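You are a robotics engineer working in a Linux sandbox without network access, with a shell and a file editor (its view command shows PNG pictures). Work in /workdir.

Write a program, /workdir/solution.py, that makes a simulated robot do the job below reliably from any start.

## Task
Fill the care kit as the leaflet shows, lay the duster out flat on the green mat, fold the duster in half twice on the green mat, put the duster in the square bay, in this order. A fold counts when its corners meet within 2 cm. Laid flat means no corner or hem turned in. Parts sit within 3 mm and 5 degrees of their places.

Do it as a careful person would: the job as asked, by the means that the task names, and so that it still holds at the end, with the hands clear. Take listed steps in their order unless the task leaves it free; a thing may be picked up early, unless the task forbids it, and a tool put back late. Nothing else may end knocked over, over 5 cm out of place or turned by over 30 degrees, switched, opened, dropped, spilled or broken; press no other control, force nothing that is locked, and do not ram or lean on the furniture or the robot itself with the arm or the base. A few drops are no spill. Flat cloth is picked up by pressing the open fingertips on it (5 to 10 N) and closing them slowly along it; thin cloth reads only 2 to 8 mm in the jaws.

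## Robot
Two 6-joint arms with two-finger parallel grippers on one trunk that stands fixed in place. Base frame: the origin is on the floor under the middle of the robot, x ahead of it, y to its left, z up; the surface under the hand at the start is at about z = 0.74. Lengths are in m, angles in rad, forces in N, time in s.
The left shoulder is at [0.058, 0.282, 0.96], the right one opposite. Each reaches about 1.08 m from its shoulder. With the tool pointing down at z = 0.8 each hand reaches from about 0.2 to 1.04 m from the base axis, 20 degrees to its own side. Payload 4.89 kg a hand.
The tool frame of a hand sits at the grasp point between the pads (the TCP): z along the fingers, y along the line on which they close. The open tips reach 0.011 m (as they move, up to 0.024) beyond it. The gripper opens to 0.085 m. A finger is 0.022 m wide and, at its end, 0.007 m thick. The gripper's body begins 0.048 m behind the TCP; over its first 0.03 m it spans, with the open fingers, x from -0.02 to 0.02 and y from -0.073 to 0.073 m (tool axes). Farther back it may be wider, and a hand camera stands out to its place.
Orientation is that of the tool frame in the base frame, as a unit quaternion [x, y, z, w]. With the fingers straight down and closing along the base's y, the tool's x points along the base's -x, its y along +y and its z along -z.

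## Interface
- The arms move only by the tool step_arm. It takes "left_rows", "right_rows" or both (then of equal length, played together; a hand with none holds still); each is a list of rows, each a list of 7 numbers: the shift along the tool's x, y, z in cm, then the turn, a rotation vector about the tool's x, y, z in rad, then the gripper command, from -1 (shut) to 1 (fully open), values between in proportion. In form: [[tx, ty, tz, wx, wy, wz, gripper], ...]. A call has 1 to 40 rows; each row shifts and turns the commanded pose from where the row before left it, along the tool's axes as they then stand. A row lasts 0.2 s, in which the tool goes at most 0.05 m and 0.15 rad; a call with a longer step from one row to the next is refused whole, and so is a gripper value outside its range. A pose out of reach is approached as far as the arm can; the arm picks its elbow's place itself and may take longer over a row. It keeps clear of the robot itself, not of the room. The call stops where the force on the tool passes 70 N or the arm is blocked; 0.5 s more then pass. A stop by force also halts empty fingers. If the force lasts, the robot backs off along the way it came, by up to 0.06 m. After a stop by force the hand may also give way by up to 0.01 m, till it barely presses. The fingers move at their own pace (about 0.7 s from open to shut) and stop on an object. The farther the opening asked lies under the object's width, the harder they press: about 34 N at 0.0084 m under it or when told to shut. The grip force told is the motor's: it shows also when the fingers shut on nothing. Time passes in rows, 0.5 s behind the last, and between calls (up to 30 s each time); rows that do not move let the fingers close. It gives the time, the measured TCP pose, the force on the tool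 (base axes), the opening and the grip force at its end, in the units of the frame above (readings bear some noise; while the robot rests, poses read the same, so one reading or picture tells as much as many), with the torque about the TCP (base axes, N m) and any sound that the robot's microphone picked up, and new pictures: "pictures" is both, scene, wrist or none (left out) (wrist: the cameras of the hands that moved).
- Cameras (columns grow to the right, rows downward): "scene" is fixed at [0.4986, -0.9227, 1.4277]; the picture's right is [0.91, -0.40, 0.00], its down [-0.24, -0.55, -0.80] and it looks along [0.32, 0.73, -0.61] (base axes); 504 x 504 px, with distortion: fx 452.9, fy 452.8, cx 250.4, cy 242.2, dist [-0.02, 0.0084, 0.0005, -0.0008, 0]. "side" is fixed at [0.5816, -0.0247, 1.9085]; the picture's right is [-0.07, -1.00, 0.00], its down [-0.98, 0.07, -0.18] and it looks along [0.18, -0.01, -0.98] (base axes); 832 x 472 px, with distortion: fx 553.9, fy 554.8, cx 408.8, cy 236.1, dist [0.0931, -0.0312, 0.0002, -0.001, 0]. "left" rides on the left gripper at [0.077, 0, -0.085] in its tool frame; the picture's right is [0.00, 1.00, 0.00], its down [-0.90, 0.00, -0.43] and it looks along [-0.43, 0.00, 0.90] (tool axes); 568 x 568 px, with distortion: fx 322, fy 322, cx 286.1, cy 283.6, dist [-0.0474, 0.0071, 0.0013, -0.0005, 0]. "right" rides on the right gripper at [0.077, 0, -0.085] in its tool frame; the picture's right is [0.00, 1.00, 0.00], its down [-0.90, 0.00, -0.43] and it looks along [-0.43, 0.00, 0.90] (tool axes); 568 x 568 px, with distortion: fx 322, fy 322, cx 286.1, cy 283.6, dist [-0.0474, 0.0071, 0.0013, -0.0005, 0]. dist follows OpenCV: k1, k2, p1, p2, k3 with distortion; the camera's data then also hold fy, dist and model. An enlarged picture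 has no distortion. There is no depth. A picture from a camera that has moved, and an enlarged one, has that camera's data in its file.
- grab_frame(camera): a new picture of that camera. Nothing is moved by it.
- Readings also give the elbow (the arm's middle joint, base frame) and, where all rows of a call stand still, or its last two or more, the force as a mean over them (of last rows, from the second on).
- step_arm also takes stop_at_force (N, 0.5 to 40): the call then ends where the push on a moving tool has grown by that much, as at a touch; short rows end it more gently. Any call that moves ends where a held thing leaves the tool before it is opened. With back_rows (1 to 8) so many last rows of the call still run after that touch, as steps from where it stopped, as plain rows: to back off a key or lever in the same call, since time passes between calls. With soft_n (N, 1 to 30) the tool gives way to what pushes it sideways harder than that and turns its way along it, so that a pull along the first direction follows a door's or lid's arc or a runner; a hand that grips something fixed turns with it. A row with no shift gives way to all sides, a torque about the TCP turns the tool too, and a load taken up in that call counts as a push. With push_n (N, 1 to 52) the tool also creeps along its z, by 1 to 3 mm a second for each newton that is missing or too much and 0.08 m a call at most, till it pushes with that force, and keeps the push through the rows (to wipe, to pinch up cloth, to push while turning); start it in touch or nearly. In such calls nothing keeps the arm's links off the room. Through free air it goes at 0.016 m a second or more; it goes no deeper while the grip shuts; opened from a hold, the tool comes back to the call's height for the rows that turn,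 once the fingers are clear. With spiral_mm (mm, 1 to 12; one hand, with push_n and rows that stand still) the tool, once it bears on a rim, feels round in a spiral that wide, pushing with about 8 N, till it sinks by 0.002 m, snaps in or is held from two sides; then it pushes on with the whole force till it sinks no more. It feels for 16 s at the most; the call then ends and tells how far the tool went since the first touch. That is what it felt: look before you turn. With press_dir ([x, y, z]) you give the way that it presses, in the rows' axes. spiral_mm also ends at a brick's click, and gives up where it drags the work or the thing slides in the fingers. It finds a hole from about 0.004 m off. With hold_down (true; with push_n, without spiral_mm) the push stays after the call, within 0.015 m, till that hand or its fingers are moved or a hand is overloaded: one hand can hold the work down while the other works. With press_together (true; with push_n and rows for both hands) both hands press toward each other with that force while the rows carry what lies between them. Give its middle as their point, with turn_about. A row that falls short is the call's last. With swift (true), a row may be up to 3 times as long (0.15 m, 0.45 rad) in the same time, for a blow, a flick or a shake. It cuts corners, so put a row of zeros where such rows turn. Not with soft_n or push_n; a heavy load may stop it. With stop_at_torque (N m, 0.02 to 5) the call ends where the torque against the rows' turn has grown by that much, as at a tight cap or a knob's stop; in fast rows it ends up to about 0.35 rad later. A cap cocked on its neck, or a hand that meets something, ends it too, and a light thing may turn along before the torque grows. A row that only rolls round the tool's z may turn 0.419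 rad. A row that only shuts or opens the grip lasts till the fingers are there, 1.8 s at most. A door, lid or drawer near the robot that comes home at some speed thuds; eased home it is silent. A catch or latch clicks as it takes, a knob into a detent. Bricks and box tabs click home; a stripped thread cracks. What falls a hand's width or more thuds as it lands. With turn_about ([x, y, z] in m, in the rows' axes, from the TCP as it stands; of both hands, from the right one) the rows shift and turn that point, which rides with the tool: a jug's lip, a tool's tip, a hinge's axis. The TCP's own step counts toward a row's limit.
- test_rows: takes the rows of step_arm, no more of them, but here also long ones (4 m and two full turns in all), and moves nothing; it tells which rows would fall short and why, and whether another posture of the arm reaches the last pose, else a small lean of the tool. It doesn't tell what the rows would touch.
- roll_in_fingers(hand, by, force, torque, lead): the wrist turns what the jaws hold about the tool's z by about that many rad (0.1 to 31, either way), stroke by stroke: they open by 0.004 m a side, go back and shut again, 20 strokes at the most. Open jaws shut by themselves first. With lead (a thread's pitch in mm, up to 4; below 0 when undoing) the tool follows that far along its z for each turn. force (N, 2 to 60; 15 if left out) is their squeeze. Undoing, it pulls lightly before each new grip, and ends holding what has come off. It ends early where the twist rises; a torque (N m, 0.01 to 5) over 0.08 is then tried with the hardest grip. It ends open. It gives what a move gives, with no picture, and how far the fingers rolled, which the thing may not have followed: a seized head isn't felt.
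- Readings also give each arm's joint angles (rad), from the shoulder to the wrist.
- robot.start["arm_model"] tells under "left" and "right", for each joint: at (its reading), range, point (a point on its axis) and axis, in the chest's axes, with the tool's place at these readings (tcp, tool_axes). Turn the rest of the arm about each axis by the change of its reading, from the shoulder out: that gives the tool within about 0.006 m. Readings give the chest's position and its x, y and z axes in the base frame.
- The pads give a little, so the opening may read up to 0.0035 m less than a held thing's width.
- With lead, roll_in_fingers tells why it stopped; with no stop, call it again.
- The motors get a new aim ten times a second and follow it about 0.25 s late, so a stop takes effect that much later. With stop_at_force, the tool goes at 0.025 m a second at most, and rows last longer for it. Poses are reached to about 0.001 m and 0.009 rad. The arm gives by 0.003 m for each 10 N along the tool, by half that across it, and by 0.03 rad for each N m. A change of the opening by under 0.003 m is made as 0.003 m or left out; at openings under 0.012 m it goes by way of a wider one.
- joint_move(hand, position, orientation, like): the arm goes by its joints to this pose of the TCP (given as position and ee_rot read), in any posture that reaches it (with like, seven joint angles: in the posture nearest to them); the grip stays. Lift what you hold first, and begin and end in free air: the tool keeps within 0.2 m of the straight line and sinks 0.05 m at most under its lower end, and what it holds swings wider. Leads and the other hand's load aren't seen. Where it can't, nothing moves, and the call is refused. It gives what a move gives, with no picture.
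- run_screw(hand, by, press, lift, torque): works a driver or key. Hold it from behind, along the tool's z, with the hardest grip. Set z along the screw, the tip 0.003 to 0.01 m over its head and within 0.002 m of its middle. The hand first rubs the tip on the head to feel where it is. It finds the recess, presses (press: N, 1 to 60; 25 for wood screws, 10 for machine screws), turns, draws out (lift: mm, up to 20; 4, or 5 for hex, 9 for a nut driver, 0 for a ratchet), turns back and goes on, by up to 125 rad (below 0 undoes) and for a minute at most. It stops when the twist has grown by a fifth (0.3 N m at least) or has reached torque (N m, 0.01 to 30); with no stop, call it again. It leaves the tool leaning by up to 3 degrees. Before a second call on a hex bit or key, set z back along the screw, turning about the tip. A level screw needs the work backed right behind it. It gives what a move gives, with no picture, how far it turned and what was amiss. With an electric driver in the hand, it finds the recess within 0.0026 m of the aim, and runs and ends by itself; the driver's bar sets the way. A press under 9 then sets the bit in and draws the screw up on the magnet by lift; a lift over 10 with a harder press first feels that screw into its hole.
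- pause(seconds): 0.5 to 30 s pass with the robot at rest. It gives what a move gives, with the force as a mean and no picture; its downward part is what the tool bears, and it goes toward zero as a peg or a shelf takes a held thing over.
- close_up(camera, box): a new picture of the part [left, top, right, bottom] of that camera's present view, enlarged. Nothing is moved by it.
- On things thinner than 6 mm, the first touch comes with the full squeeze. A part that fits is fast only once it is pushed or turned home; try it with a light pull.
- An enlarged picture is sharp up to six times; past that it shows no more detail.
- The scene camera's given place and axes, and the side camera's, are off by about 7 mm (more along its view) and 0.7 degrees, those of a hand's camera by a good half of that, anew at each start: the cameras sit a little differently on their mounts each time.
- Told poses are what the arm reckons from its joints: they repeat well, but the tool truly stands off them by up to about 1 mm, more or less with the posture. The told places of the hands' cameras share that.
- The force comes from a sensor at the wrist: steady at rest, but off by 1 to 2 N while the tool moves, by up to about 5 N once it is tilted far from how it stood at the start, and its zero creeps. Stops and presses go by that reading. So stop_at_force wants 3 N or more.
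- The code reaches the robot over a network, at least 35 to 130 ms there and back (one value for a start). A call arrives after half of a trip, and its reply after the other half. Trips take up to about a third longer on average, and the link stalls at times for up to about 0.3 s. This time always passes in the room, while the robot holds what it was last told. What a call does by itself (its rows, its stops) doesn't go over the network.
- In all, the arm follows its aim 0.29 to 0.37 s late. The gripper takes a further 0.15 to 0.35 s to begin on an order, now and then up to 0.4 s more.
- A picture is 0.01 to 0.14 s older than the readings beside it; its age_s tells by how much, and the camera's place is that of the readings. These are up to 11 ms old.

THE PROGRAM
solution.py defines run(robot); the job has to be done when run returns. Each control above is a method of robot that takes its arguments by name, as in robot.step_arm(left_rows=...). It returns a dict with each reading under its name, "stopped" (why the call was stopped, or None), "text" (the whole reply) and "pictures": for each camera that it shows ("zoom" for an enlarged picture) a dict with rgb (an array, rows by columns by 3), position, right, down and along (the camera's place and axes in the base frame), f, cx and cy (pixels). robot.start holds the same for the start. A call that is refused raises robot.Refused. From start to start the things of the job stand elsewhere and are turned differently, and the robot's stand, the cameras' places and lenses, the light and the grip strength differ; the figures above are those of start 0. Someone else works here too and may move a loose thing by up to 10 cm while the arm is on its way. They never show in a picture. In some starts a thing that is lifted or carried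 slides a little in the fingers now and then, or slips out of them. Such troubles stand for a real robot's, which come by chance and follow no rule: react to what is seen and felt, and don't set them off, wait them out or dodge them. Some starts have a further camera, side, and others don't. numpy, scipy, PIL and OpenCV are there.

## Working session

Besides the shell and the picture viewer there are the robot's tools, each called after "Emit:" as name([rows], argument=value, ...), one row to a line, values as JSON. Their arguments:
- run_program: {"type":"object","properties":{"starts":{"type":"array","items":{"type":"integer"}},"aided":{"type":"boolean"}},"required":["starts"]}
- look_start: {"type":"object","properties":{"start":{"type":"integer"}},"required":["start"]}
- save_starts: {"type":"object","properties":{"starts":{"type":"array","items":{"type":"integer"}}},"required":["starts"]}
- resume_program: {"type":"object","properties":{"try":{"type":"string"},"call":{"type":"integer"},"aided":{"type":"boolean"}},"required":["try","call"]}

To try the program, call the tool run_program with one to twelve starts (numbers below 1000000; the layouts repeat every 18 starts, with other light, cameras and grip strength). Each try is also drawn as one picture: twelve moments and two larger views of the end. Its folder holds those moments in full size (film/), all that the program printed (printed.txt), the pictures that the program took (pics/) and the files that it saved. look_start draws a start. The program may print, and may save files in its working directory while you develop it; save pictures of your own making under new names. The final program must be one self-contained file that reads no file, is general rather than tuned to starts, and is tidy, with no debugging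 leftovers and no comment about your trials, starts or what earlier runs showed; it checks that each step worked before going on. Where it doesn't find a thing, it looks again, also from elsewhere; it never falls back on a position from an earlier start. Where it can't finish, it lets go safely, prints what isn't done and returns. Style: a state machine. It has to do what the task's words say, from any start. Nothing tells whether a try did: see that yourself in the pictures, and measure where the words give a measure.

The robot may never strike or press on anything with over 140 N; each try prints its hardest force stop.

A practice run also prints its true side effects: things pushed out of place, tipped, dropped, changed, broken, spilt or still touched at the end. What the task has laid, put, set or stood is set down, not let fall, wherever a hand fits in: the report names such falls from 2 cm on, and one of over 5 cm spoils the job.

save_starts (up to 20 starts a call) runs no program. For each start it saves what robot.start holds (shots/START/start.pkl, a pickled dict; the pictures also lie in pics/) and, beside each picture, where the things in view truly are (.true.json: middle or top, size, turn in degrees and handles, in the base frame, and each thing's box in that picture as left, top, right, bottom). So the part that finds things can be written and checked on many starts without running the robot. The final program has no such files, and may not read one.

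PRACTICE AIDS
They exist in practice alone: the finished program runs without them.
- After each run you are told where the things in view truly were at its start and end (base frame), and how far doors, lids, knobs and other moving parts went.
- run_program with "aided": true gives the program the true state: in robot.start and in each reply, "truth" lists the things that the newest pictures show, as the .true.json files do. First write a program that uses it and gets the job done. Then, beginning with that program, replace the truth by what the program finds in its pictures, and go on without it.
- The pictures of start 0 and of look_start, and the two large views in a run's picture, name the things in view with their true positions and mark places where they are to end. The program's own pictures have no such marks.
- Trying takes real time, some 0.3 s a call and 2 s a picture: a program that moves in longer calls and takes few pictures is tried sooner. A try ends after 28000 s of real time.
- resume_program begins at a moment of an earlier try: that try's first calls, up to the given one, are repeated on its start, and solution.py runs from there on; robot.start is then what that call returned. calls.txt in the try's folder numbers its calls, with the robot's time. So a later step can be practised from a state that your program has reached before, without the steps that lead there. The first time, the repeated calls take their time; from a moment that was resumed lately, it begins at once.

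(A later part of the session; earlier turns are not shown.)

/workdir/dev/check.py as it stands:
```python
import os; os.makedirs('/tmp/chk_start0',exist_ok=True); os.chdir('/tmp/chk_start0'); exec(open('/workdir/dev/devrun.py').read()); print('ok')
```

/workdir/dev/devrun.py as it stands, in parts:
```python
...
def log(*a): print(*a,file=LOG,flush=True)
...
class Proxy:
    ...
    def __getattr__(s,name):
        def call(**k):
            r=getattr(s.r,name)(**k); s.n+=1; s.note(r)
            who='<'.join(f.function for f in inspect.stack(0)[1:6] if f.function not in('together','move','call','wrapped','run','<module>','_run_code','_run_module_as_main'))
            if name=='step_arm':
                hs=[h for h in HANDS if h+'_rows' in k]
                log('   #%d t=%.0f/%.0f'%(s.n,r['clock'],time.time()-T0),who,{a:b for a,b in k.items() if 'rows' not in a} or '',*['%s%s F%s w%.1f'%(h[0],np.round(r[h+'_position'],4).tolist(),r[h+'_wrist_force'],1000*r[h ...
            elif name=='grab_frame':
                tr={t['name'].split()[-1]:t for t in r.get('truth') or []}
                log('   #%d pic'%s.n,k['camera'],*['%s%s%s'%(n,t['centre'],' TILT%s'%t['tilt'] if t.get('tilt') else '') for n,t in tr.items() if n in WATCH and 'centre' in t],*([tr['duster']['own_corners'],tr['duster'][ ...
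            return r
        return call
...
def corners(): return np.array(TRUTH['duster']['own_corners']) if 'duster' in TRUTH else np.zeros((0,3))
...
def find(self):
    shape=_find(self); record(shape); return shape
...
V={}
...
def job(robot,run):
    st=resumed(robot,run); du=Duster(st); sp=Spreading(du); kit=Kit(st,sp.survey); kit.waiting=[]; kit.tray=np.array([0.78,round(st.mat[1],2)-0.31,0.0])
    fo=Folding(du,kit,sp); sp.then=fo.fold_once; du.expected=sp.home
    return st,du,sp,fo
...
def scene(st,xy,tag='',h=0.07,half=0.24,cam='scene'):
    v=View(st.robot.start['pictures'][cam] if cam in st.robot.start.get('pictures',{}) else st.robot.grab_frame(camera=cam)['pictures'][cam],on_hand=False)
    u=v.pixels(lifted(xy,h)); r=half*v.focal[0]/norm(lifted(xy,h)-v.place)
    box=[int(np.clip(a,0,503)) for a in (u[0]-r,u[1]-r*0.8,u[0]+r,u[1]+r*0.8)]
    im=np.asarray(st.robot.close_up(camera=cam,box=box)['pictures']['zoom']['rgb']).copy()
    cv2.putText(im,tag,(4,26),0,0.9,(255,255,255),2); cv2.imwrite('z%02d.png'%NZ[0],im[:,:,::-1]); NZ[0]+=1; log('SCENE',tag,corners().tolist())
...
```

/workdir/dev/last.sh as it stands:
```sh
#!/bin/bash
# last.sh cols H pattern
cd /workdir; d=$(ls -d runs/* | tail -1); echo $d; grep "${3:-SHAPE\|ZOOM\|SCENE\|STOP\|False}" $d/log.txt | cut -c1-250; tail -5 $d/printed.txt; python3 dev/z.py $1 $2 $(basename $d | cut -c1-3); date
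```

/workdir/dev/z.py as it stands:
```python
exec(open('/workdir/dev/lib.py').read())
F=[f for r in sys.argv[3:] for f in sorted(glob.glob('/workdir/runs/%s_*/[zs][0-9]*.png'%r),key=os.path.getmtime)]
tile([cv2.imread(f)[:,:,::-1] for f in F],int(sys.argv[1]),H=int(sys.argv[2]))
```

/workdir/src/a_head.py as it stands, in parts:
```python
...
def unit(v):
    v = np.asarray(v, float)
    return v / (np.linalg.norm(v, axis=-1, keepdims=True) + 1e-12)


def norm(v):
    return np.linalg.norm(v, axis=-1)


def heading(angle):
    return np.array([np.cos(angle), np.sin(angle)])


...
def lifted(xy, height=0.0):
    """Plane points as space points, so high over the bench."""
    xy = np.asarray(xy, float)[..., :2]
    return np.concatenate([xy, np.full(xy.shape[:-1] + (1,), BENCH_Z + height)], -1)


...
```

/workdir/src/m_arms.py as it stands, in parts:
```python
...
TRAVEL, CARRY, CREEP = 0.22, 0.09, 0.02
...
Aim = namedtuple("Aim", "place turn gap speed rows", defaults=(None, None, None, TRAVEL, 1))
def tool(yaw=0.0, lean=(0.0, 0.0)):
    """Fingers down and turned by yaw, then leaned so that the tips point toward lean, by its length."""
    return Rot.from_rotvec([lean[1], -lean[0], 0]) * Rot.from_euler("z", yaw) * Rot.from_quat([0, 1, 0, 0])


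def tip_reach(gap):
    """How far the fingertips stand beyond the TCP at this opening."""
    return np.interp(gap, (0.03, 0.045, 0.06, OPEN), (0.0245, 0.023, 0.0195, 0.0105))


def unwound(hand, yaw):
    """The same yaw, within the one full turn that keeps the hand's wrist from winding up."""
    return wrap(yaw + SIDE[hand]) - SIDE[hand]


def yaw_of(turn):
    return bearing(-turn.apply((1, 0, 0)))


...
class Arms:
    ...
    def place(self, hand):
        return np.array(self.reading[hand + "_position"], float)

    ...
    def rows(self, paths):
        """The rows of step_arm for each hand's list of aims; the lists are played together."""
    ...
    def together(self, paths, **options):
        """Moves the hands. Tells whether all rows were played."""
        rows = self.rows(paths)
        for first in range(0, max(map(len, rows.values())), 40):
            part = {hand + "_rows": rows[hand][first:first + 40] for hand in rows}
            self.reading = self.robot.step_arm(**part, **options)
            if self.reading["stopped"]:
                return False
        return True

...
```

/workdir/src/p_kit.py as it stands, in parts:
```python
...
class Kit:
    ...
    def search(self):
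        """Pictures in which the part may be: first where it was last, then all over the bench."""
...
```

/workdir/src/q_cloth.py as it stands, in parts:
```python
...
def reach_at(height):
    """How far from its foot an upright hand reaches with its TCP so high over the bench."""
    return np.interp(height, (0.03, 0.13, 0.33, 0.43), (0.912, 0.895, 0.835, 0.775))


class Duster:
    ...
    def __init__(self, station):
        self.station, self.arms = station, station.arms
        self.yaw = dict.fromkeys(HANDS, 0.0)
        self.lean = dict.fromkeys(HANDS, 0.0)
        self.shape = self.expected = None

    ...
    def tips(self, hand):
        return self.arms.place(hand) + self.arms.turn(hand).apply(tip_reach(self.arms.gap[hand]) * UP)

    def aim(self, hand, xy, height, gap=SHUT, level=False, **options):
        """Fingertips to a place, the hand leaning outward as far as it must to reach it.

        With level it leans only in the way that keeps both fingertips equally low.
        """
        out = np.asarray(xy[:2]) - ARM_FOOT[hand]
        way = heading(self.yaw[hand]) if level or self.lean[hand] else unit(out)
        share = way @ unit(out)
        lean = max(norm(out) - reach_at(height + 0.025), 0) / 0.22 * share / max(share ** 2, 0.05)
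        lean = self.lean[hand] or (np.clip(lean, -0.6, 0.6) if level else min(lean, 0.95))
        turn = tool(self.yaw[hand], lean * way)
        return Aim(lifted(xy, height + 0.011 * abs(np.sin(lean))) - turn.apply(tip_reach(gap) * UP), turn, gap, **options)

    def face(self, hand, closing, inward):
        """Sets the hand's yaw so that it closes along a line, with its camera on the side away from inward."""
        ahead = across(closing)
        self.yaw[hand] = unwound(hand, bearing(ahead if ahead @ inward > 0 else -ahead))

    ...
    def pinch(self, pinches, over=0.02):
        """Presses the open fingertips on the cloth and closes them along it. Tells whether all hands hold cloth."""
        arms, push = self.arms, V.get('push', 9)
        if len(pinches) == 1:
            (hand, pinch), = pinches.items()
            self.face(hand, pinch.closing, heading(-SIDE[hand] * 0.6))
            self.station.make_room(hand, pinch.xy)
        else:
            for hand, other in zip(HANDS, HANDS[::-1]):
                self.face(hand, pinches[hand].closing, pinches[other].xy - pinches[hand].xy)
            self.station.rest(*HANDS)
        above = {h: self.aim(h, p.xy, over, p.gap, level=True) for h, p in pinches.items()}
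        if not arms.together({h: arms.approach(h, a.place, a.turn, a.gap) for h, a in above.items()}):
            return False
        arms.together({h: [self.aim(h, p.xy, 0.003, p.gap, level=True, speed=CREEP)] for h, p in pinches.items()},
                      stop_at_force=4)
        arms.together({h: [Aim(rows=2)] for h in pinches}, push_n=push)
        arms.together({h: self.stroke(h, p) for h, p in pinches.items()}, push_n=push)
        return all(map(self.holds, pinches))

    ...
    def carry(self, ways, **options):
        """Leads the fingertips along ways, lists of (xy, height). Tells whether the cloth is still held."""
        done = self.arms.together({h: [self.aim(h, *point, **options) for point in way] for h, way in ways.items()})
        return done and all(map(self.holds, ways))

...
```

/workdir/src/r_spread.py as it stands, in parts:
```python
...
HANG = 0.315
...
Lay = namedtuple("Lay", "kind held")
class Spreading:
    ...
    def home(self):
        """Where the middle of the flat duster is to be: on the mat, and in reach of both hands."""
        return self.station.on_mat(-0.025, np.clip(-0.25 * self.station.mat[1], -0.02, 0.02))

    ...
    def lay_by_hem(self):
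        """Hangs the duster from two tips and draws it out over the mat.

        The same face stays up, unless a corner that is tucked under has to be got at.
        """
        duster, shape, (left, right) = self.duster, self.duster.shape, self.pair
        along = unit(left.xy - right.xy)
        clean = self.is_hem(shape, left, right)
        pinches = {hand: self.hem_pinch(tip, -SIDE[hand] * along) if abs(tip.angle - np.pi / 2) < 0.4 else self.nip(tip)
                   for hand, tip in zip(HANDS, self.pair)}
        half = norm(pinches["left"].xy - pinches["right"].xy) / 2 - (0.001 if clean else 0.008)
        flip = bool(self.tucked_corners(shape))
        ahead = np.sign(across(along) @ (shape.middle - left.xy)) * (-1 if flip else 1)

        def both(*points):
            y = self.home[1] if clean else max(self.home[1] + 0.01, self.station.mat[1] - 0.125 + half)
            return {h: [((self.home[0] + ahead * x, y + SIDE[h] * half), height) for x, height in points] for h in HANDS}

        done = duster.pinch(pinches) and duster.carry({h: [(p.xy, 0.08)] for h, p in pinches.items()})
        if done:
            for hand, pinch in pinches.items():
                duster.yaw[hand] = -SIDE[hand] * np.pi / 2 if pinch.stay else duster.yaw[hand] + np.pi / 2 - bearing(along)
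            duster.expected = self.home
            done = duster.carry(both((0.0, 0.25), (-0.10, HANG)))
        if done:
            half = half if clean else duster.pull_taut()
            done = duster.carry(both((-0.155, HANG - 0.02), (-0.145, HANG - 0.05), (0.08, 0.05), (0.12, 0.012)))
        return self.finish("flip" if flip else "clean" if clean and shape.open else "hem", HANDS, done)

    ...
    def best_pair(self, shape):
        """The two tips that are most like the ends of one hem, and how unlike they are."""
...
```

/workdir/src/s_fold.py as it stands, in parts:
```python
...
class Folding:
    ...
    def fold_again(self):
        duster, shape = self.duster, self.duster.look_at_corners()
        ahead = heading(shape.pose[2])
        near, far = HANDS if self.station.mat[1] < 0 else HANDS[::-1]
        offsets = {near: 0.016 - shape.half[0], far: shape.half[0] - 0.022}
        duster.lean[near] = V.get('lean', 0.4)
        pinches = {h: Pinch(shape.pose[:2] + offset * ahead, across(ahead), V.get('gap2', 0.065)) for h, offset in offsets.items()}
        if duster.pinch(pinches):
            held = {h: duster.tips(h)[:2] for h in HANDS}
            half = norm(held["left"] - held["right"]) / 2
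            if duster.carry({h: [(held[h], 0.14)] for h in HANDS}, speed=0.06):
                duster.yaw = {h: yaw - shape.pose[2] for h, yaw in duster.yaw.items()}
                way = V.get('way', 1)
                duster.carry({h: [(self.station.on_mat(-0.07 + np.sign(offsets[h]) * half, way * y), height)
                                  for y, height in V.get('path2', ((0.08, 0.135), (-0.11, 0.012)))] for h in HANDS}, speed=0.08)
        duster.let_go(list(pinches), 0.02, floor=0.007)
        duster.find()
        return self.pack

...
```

View /workdir/dev/m.png

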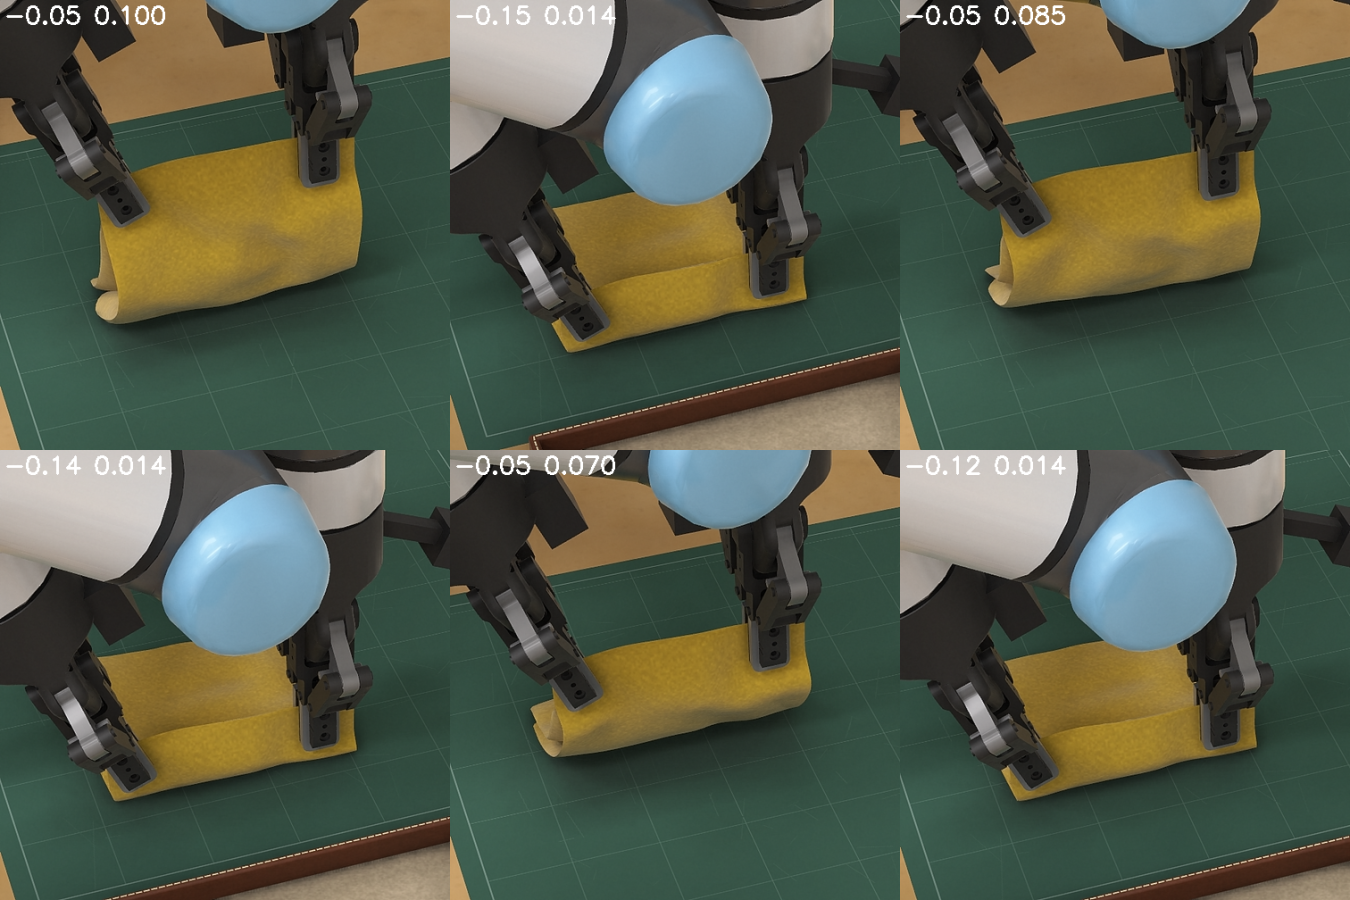

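```bash
cd /workdir; python3 - <<'EOF'
s=open('src/q_cloth.py').read()
a=s.index('    def aim(self'); b=s.index('    def face(')
s=s[:a]+'''    def aim(self, hand, xy, height, trail=(0.0, 0.0), gap=SHUT, level=False, **options):
        """Fingertips to a place, pointing toward trail, and leaning outward as far as they must to reach it.

        With level they lean outward only in the way that keeps both fingertips equally low.
        """
        lean = self.lean[hand] + np.asarray(trail)
        out = np.asarray(xy[:2]) - 0.2 * lean - ARM_FOOT[hand]
        way = heading(self.yaw[hand]) if level else unit(out)
        share, most = way @ unit(out), 0.6 if level else 0.95
        more = max(norm(out) - reach_at(height + 0.025), 0) / 0.22 * share / max(share ** 2, 0.05)
        lean = lean + np.clip(more, -most, most) * way
        turn = tool(self.yaw[hand], lean)
        low_edge = 0.011 * abs(turn.apply((1, 0, 0))[2])
        return Aim(lifted(xy, height + low_edge) - turn.apply(tip_reach(gap) * UP), turn, gap, **options)

'''+s[b:]
s=s.replace("self.aim(h, p.xy, over, p.gap, level=True)","self.aim(h, p.xy, over, gap=p.gap, level=True)")
s=s.replace("self.aim(h, p.xy, 0.003, p.gap, level=True, speed=CREEP)","self.aim(h, p.xy, 0.003, gap=p.gap, level=True, speed=CREEP)")
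s=s.replace("self.lean = dict.fromkeys(HANDS, 0.0)","self.lean = dict.fromkeys(HANDS, np.zeros(2))")
open('src/q_cloth.py','w').write(s)
s=open('src/s_fold.py').read()
s=s.replace("duster.lean[near] = V.get('lean', 0.4)","duster.lean[near] = 0.4 * ahead")
open('src/s_fold.py','w').write(s)
EOF
cat > dev/exp.py <<'EOF'
def run(robot):
    st,du,sp,fo=job(robot,'031_start41'); A=st.arms
    near,far=HANDS; du.lean[near]=np.array([0.4,0])
    for h in HANDS: du.yaw[h]=unwound(h,yaw_of(A.turn(h)))
    held={h:du.tips(h)[:2] for h in HANDS}
    def go(*P,pic=False):
        du.carry({k:[(held[k]+(0,dy),h,(0,l)) for dy,h,l in P] for k in HANDS},speed=0.09); dy,h,l=P[-1]
        if pic: scene(st,held[far]+(-0.02,dy+0.04),h=0.04,half=0.13,tag='%.2f %.3f %.1f'%(dy,h,l))
        else: st.robot.grab_frame(camera='scene')
        log('AT',dy,h,l,(1000*(corners()-(0.8,held[far][1]+dy,0.741))).round().astype(int).tolist())
    for L,H,E in ((0.6,0.085,0.03),(0.85,0.085,0.03)):
        go((0,0.14,0),(0.16,0.14,L),pic=True)
        go((0.14,0.118,L),(0.14-(0.118-H)*3,H,L),(0.0,H,L),pic=True)
        go((-0.09,E,L),pic=True)
        go((-0.10,0.02,L))
        go((-0.04,0.14,0))
EOF
python3 dev/check.py
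```

```text
ok
```

Emit:
resume_program(try="031_start41", call=155, aided=true)

```text
start 41: the program ran to its end; ended at 430 s after 26 calls; force stops 0; side effects: care cloth is still touched; picture: runs/034_start41/film.png
truly, at the start (base frame, m): wax tin middle [0.761, 0.271, 0.753], turned -130.0 degrees; horsehair brush middle [0.619, 0.165, 0.756], turned -153.0 degrees; balm bottle middle [0.717, 0.155, 0.779], turned 28.0 degrees; edge slicker middle [0.801, 0.351, 0.771], turned -61.0 degrees; duster middle [0.873, 0.178, 0.758], its own corners [[0.896, 0.301, 0.741], [0.901, 0.198, 0.741], [0.909, 0.027, 0.741], [0.828, 0.225, 0.742]], 28% lying open; green mat top [0.79, -0.11, 0.74], turned -90.0 degrees; square bay top [0.738, -0.42, 0.745], turned -90.0 degrees; care kit tray middle [0.78, -0.42, 0.751], turned -90.0 degrees; door lever middle [0.389, 0.672, 1.021], turned to -0.0 degrees (shut 0.0, open 40.0)
truly, at the end (base frame, m): wax tin middle [0.625, 0.499, 0.753], turned -52.0 degrees; horsehair brush middle [0.619, 0.165, 0.756], turned -153.0 degrees; balm bottle middle [0.692, 0.489, 0.779], turned 111.0 degrees; edge slicker middle [0.801, 0.351, 0.771], turned -61.0 degrees; duster middle [0.742, -0.132, 0.831], its own corners [[0.812, -0.134, 0.762], [0.801, -0.148, 0.761], [0.809, -0.147, 0.762], [0.814, -0.128, 0.767]], 7% lying open; green mat top [0.79, -0.11, 0.74], turned -90.0 degrees; square bay top [0.738, -0.42, 0.745], turned -90.0 degrees; care kit tray middle [0.78, -0.42, 0.751], turned -90.0 degrees; care kit leaflet middle [1.073, -0.368, 0.873], turned -89.0 degrees
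truly, parts that move: door lever turns from 0 (shut) to 40 (open) degrees: -0 at the start, -0 to -0 on the way, -0 at the end
```

```bash
cd /workdir; bash dev/last.sh 3 450 'AT\|STOP\|False\|^{\|carry<'
```

```text
runs/034_start41
   #1 t=412/73 carry<go  l[0.676, 0.0571, 0.8967] F[2.3, -0.7, -2.4] w4.1 r[0.7901, 0.0569, 0.8954] F[-2.9, -0.1, 0.4] w4.3 
AT 0.16 0.14 0.6 [[14, 2, 24], [0, -11, 15], [7, -21, 16], [16, 16, 28]]
   #4 t=415/94 carry<go  l[0.6771, -0.0958, 0.8461] F[2.0, -0.3, -2.6] w4.1 r[0.7913, -0.1007, 0.8451] F[-3.4, -0.2, -0.3] w4.3 
AT 0.0 0.085 0.6 [[21, 72, 0], [11, 74, 0], [17, 63, 0], [23, 72, 2]]
   #7 t=416/103 carry<go  l[0.6766, -0.0979, 0.8451] F[2.6, -0.1, -2.9] w4.1 r[0.7908, -0.1014, 0.845] F[-3.3, 0.0, 0.4] w4.3 
AT -0.09 0.03 0.6 [[21, 162, 0], [11, 163, 0], [18, 153, 0], [23, 161, 2]]
   #10 t=417/113 carry<go  l[0.6764, -0.1041, 0.8407] F[2.9, -0.6, -2.4] w4.1 r[0.7909, -0.107, 0.8407] F[-3.3, 0.0, 0.4] w4.3 
AT -0.1 0.02 0.6 [[21, 171, 0], [11, 172, 0], [18, 162, 0], [23, 170, 2]]
   #12 t=419/125 carry<go  l[0.6771, -0.13, 0.9072] F[-0.5, -0.4, -1.0] w4.1 r[0.791, -0.1285, 0.9042] F[-0.8, 0.4, 0.5] w4.3 
AT -0.04 0.14 0 [[14, -7, 24], [2, -22, 22], [9, -25, 23], [14, -2, 27]]
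   #14 t=422/151 carry<go  l[0.6783, 0.0519, 0.8981] F[3.2, -0.2, -3.3] w4.1 r[0.7883, 0.053, 0.8963] F[-3.6, -0.6, -0.1] w4.1 
AT 0.16 0.14 0.85 [[12, 7, 27], [-1, -2, 18], [9, -5, 17], [14, 22, 34]]
   #17 t=423/161 carry<go  l[0.678, 0.0473, 0.8939] F[2.8, -0.1, -3.5] w4.1 r[0.7896, 0.0428, 0.885] F[-4.2, -0.4, 1.1] w4.1 
AT 0.0 0.085 0.85 [[7, 160, 17], [-6, 151, 9], [3, 147, 8], [9, 169, 24]]
   #20 t=426/180 carry<go  l[0.6769, -0.0815, 0.8381] F[2.7, -0.2, -3.9] w4.1 r[0.7899, -0.0751, 0.8351] F[-3.8, -0.2, 0.3] w4.1 
AT -0.09 0.03 0.85 [[11, 201, 0], [-2, 200, 0], [8, 192, 0], [14, 200, 1]]
   #23 t=427/193 carry<go  l[0.6764, -0.0913, 0.8337] F[3.6, -0.3, -3.6] w4.1 r[0.7897, -0.0877, 0.8288] F[-3.7, -0.2, 0.7] w4.1 
AT -0.1 0.02 0.85 [[10, 206, 0], [-4, 205, 0], [7, 197, 0], [13, 205, 1]]
   #25 t=429/212 carry<go  l[0.677, -0.1299, 0.908] F[-0.9, 0.2, -0.8] w3.5 r[0.7911, -0.1311, 0.9043] F[-1.5, 0.1, -0.8] w4.1 
AT -0.04 0.14 0 [[12, -7, 21], [1, -22, 20], [9, -20, 21], [14, -1, 26]]
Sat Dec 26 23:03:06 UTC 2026
```

View /workdir/dev/m.png

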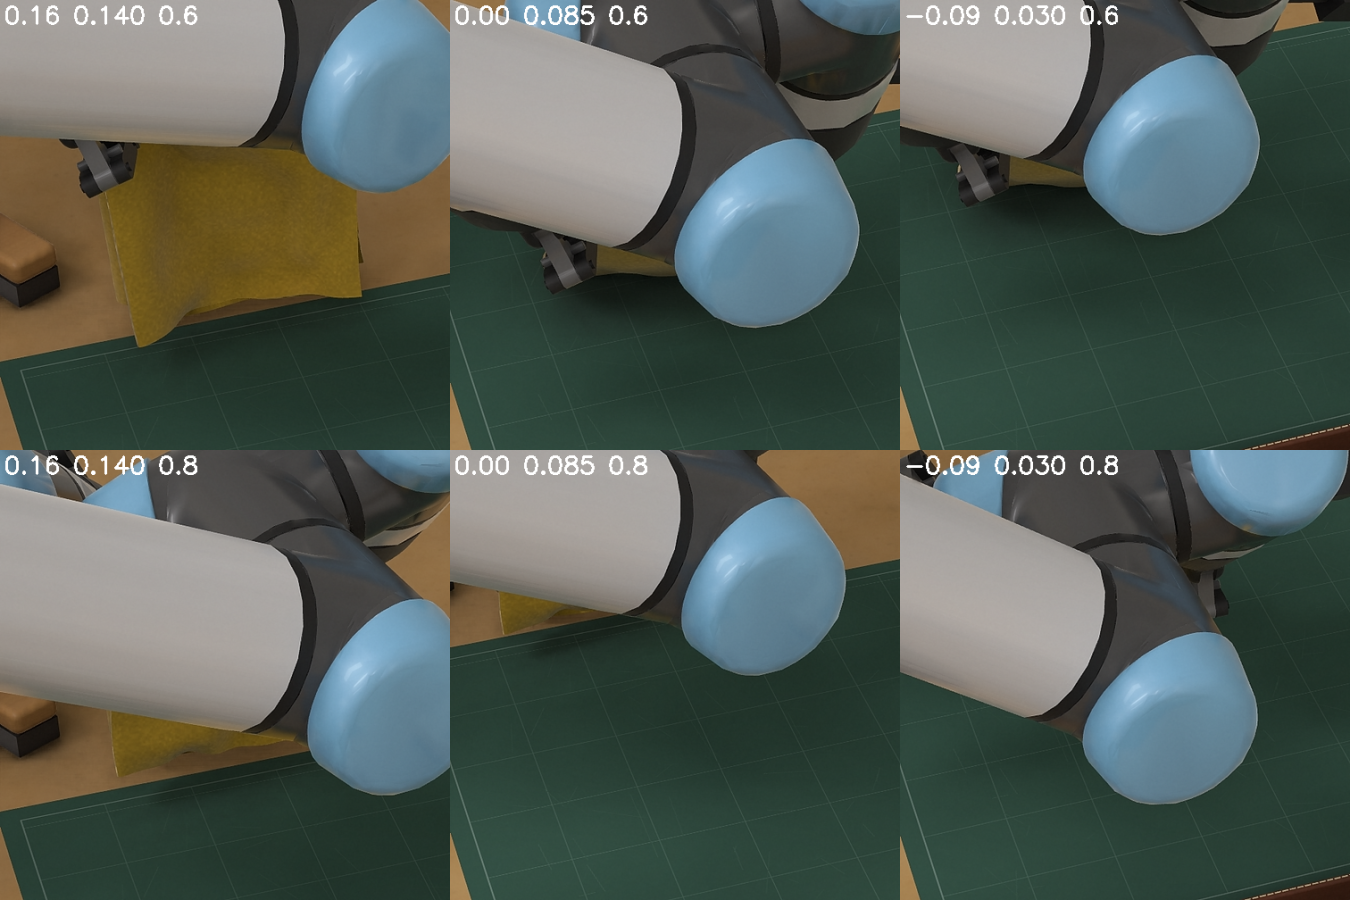

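```bash
cd /workdir; python3 - <<'EOF'
s=open('src/r_spread.py').read()
s=s.replace('''            return {h: [((self.home[0] + ahead * x, y + SIDE[h] * half), height) for x, height in points] for h in HANDS}
''','''            return {h: [((self.home[0] + ahead * x, y + SIDE[h] * half), height, (ahead * lean, 0.0))
                        for x, height, lean in points] for h in HANDS}
''')
s=s.replace("both((0.0, 0.25), (-0.10, HANG))","both((0.0, 0.25, 0.0), (-0.10, HANG, 0.0))")
s=s.replace('''            done = duster.carry(both((-0.155, HANG - 0.02), (-0.145, HANG - 0.05), (0.08, 0.05), (0.12, 0.012)))
''','''            done = duster.carry(both((-0.155, HANG - 0.02, 0.0), (-0.145, HANG - 0.05, 0.0), (0.08, 0.06, 0.0),
                                     *V.get('end', [(0.135, 0.035, 0.0), (0.115, 0.008, 0.0)])))
            if done and V.get('after'):
                return V['after'](ahead, both)
''')
open('src/r_spread.py','w').write(s)
s=open('src/m_arms.py').read()
s=s.replace('''        rows = self.rows(paths)
        for first''','''        rows = self.rows(paths)
        for first''')
open('src/m_arms.py','w').write(s)
s=open('dev/devrun.py').read()
s=s.replace('''('STOP '+r['stopped'][:90]) if r['stopped'] else '')''','''('STOP '+r['stopped'][:90]) if r['stopped'] else '')
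                m=re.search(r'[^\\n]*(short|reach|block|itself)[^\\n]*',r['text'])
                if m: log('   TEXT',m.group(0)[:400])''')
open('dev/devrun.py','w').write(s)
EOF
cat > dev/exp.py <<'EOF'
def run(robot):
    st,du,sp,fo=job(robot,'018_start21'); A=st.arms
    def release(ahead,both,pull=False):
        sp.last=Lay('hem',[du.tips(h)[:2] for h in HANDS]); ex=np.array([ahead,0,0.])
        A.together({h:[Aim(A.place(h)-0.008*UP,speed=CREEP)] for h in HANDS},stop_at_force=3)
        at={h:du.tips(h)[:2] for h in HANDS}
        A.together({h:[Aim(gap=0.03)] for h in HANDS})
        A.together({h:[Aim(A.place(h)+0.03*UP,speed=0.05)] for h in HANDS})
        if pull:
            A.together({h:[du.aim(h,at[h]+0.008*ex[:2],0.03),du.aim(h,at[h]+0.008*ex[:2],0.02)] for h in HANDS})
            A.together({h:[du.aim(h,at[h]+0.008*ex[:2],0.001,speed=CREEP)] for h in HANDS},stop_at_force=3)
            A.together({h:[Aim(A.place(h)+0.02*ex,speed=0.03)] for h in HANDS},push_n=3)
        A.together({h:[Aim(A.place(h)+0.06*UP,speed=CARRY)] for h in HANDS})
    ends=[([(0.14,0.035,0.0),(0.115,0.008,0.0)],False),([(0.145,0.035,0.5),(0.125,0.008,0.5)],False),([(0.135,0.035,0.5),(0.115,0.008,0.5)],True),([(0.135,0.035,0.0),(0.11,0.008,0.0)],True),([(0.145,0.035,0.5),(0.125,0.008,0.5)],False)]
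    du.find()
    for end,pull in ends:
        V.update(end=end,after=lambda a,b:release(a,b,pull)); log('VARIANT',end,pull)
        sp.pair=sp.best_pair(du.shape)[1]; sp.lay_by_hem(); du.find()
EOF
python3 dev/check.py
```

```text
ok
```

Emit:
resume_program(try="018_start21", call=124, aided=true)

```text
start 21: the program ran to its end; ended at 520 s after 81 calls; force stops 0; side effects: none; picture: runs/035_start21/film.png
truly, at the start (base frame, m): wax tin middle [0.725, 0.244, 0.753], turned -62.0 degrees; horsehair brush middle [0.645, 0.254, 0.756], turned 6.0 degrees; balm bottle middle [0.671, 0.442, 0.779], turned -17.0 degrees; edge slicker middle [0.757, 0.354, 0.771], turned 117.0 degrees; duster middle [0.907, 0.333, 0.762], its own corners [[0.869, 0.446, 0.741], [0.887, 0.329, 0.741], [0.985, 0.302, 0.742], [0.839, 0.326, 0.741]], 18% lying open; green mat top [0.79, 0.04, 0.74], turned -90.0 degrees; square bay top [0.738, -0.27, 0.745], turned -90.0 degrees; care kit tray middle [0.78, -0.27, 0.751], turned -90.0 degrees
truly, at the end (base frame, m): wax tin middle [0.619, 0.656, 0.753], turned 19.0 degrees; horsehair brush middle [0.69, 0.659, 0.756], turned -180.0 degrees; balm bottle middle [0.76, 0.659, 0.779], turned 73.0 degrees; edge slicker middle [0.831, 0.658, 0.771], turned -153.0 degrees; duster middle [0.728, 0.029, 0.743], its own corners [[0.632, 0.18, 0.742], [0.625, -0.113, 0.741], [0.868, -0.119, 0.741], [0.864, 0.177, 0.744]], 85% lying open; green mat top [0.79, 0.04, 0.74], turned -90.0 degrees; square bay top [0.738, -0.27, 0.745], turned -90.0 degrees; care kit tray middle [0.78, -0.27, 0.751], turned -90.0 degrees
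truly, parts that move: door lever turns from 0 (shut) to 40 (open) degrees: -0 at the start, -0 to -0 on the way, -0 at the end
```

```bash
cd /workdir; bash dev/last.sh 3 450 'SHAPE\|STOP\|False\|VARIANT\|TEXT'
```

```text
runs/035_start21
SHAPE 0  area 0.961 open 0.98 top 0.752 box [0.7643, 0.0331, -0.0103] [289.0, 297.0] flaw 6 cuts [13, 7, 1, 4] D [278, 293, 286, 270, 414, 383] corners [[0.622, 0.183, 0.741], [0.638, -0.095, 0.741], [0.907, -0.117, 0.741], [0.908, 0.176, 0.743]]
VARIANT [(0.14, 0.035, 0.0), (0.115, 0.008, 0.0)] False
   #8 t=342/72 carry<lay_by_hem  l[0.6429, 0.1511, 0.8399] F[-0.4, 0.1, -0.1] w2.9 r[0.6436, -0.0741, 0.8399] F[-0.1, -0.1, -0.9] w0.0 STOP stopped in row 2 (right hand): the held thing left the tool; the commanded pose is now the
carry({left:(([0.6437, 0.1509],0.08)),right:(([0.6437, -0.0747],0.08))}) -> False
finish(clean,(left,right),False) -> survey
SHAPE 1  area 0.902 open 0.92 top 0.763 box [0.7286, 0.0455, 0.017] [285.0, 291.0] flaw 30 cuts [5, 2, 2] D [260, 296, 248, 253, 391, 356] corners [[0.617, 0.191, 0.741], [0.624, -0.069, 0.741], [0.875, -0.103, 0.742], [0.865, 0.193, 0.743]]
VARIANT [(0.145, 0.035, 0.5), (0.125, 0.008, 0.5)] False
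   #24 t=382/238 release<<lambda><lay_by_hem {'stop_at_force': 3} l[0.8774, 0.1622, 0.7658] F[-0.7, 0.6, 1.7] w2.4 r[0.8772, -0.1053, 0.7661] F[1.1, -1.2, 1.0] w2.4 STOP stopped in row 3 (right hand): the force on the tool changed by as much as was a
SHAPE 2  area 0.788 open 0.8 top 0.753 box [0.7802, 0.0348, -0.0017] [235.0, 297.0] flaw 4 cuts [16, 1, 2, 1] D [279, 291, 235, 215, 377, 348] corners [[0.663, 0.183, 0.742], [0.68, -0.095, 0.741], [0.894, -0.115, 0.753], [0.898, 0.176, 0.749]]
VARIANT [(0.135, 0.035, 0.5), (0.115, 0.008, 0.5)] True
   #39 t=422/403 release<<lambda><lay_by_hem {'stop_at_force': 3} l[0.6623, 0.1596, 0.7686] F[-0.2, -1.0, 0.5] w2.9 r[0.6623, -0.1005, 0.7674] F[-1.2, -0.3, 0.5] w2.4 STOP stopped in row 3 (right hand): the force on the tool changed by as much as was
   #43 t=429/437 release<<lambda><lay_by_hem {'stop_at_force': 3} l[0.6429, 0.1597, 0.7668] F[-0.5, 0.5, 1.7] w0.0 r[0.6426, -0.1011, 0.7672] F[-0.3, -1.0, -0.8] w0.0 STOP stopped in row 5 (left hand): the force on the tool changed by as much as was 
SHAPE 3  area 0.883 open 0.9 top 0.757 box [0.7357, 0.0331, 0.0463] [272.0, 296.0] flaw 23 cuts [8, 6, 1, 2] D [290, 294, 234, 285, 382, 397] corners [[0.625, 0.177, 0.746], [0.596, -0.112, 0.741], [0.881, -0.107, 0.741], [0.859, 0.186, 0.745]]
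VARIANT [(0.135, 0.035, 0.0), (0.11, 0.008, 0.0)] True
   #57 t=465/582 release<<lambda><lay_by_hem {'stop_at_force': 3} l[0.873, 0.1634, 0.7679] F[-0.7, 0.2, 2.0] w2.4 r[0.8741, -0.1039, 0.7677] F[-0.4, 0.1, 1.2] w2.4 STOP stopped in row 3 (left hand): the force on the tool changed by as much as was ask
   #61 t=472/605 release<<lambda><lay_by_hem {'stop_at_force': 3} l[0.8815, 0.1632, 0.7676] F[-0.9, 0.9, 1.5] w0.0 r[0.8818, -0.1039, 0.7671] F[-0.1, -0.5, 1.2] w0.0 STOP stopped in row 5 (right hand): the force on the tool changed by as much as was 
SHAPE 4  area 0.799 open 0.81 top 0.75 box [0.7914, 0.0361, -0.0386] [238.0, 298.0] flaw 4 cuts [5, 1, 2, 3] D [290, 291, 236, 236, 379, 370] corners [[0.682, 0.189, 0.741], [0.671, -0.101, 0.741], [0.906, -0.116, 0.75], [0.917, 0.175, 0.749]]
VARIANT [(0.145, 0.035, 0.5), (0.125, 0.008, 0.5)] False
   #75 t=508/703 release<<lambda><lay_by_hem {'stop_at_force': 3} l[0.6519, 0.1643, 0.7659] F[0.4, -0.9, 0.6] w2.4 r[0.6539, -0.1018, 0.7658] F[-0.7, -0.8, 2.1] w2.9 STOP stopped in row 3 (right hand): the force on the tool changed by as much as was 
SHAPE 5  area 0.826 open 0.85 top 0.766 box [0.7423, 0.0293, 0.0008] [249.0, 298.0] flaw 11 cuts [8, 4, 2, 1] D [293, 296, 232, 243, 381, 376] corners [[0.632, 0.18, 0.742], [0.625, -0.113, 0.741], [0.868, -0.119, 0.741], [0.864, 0.177, 0.744]]
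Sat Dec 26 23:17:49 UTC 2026
```

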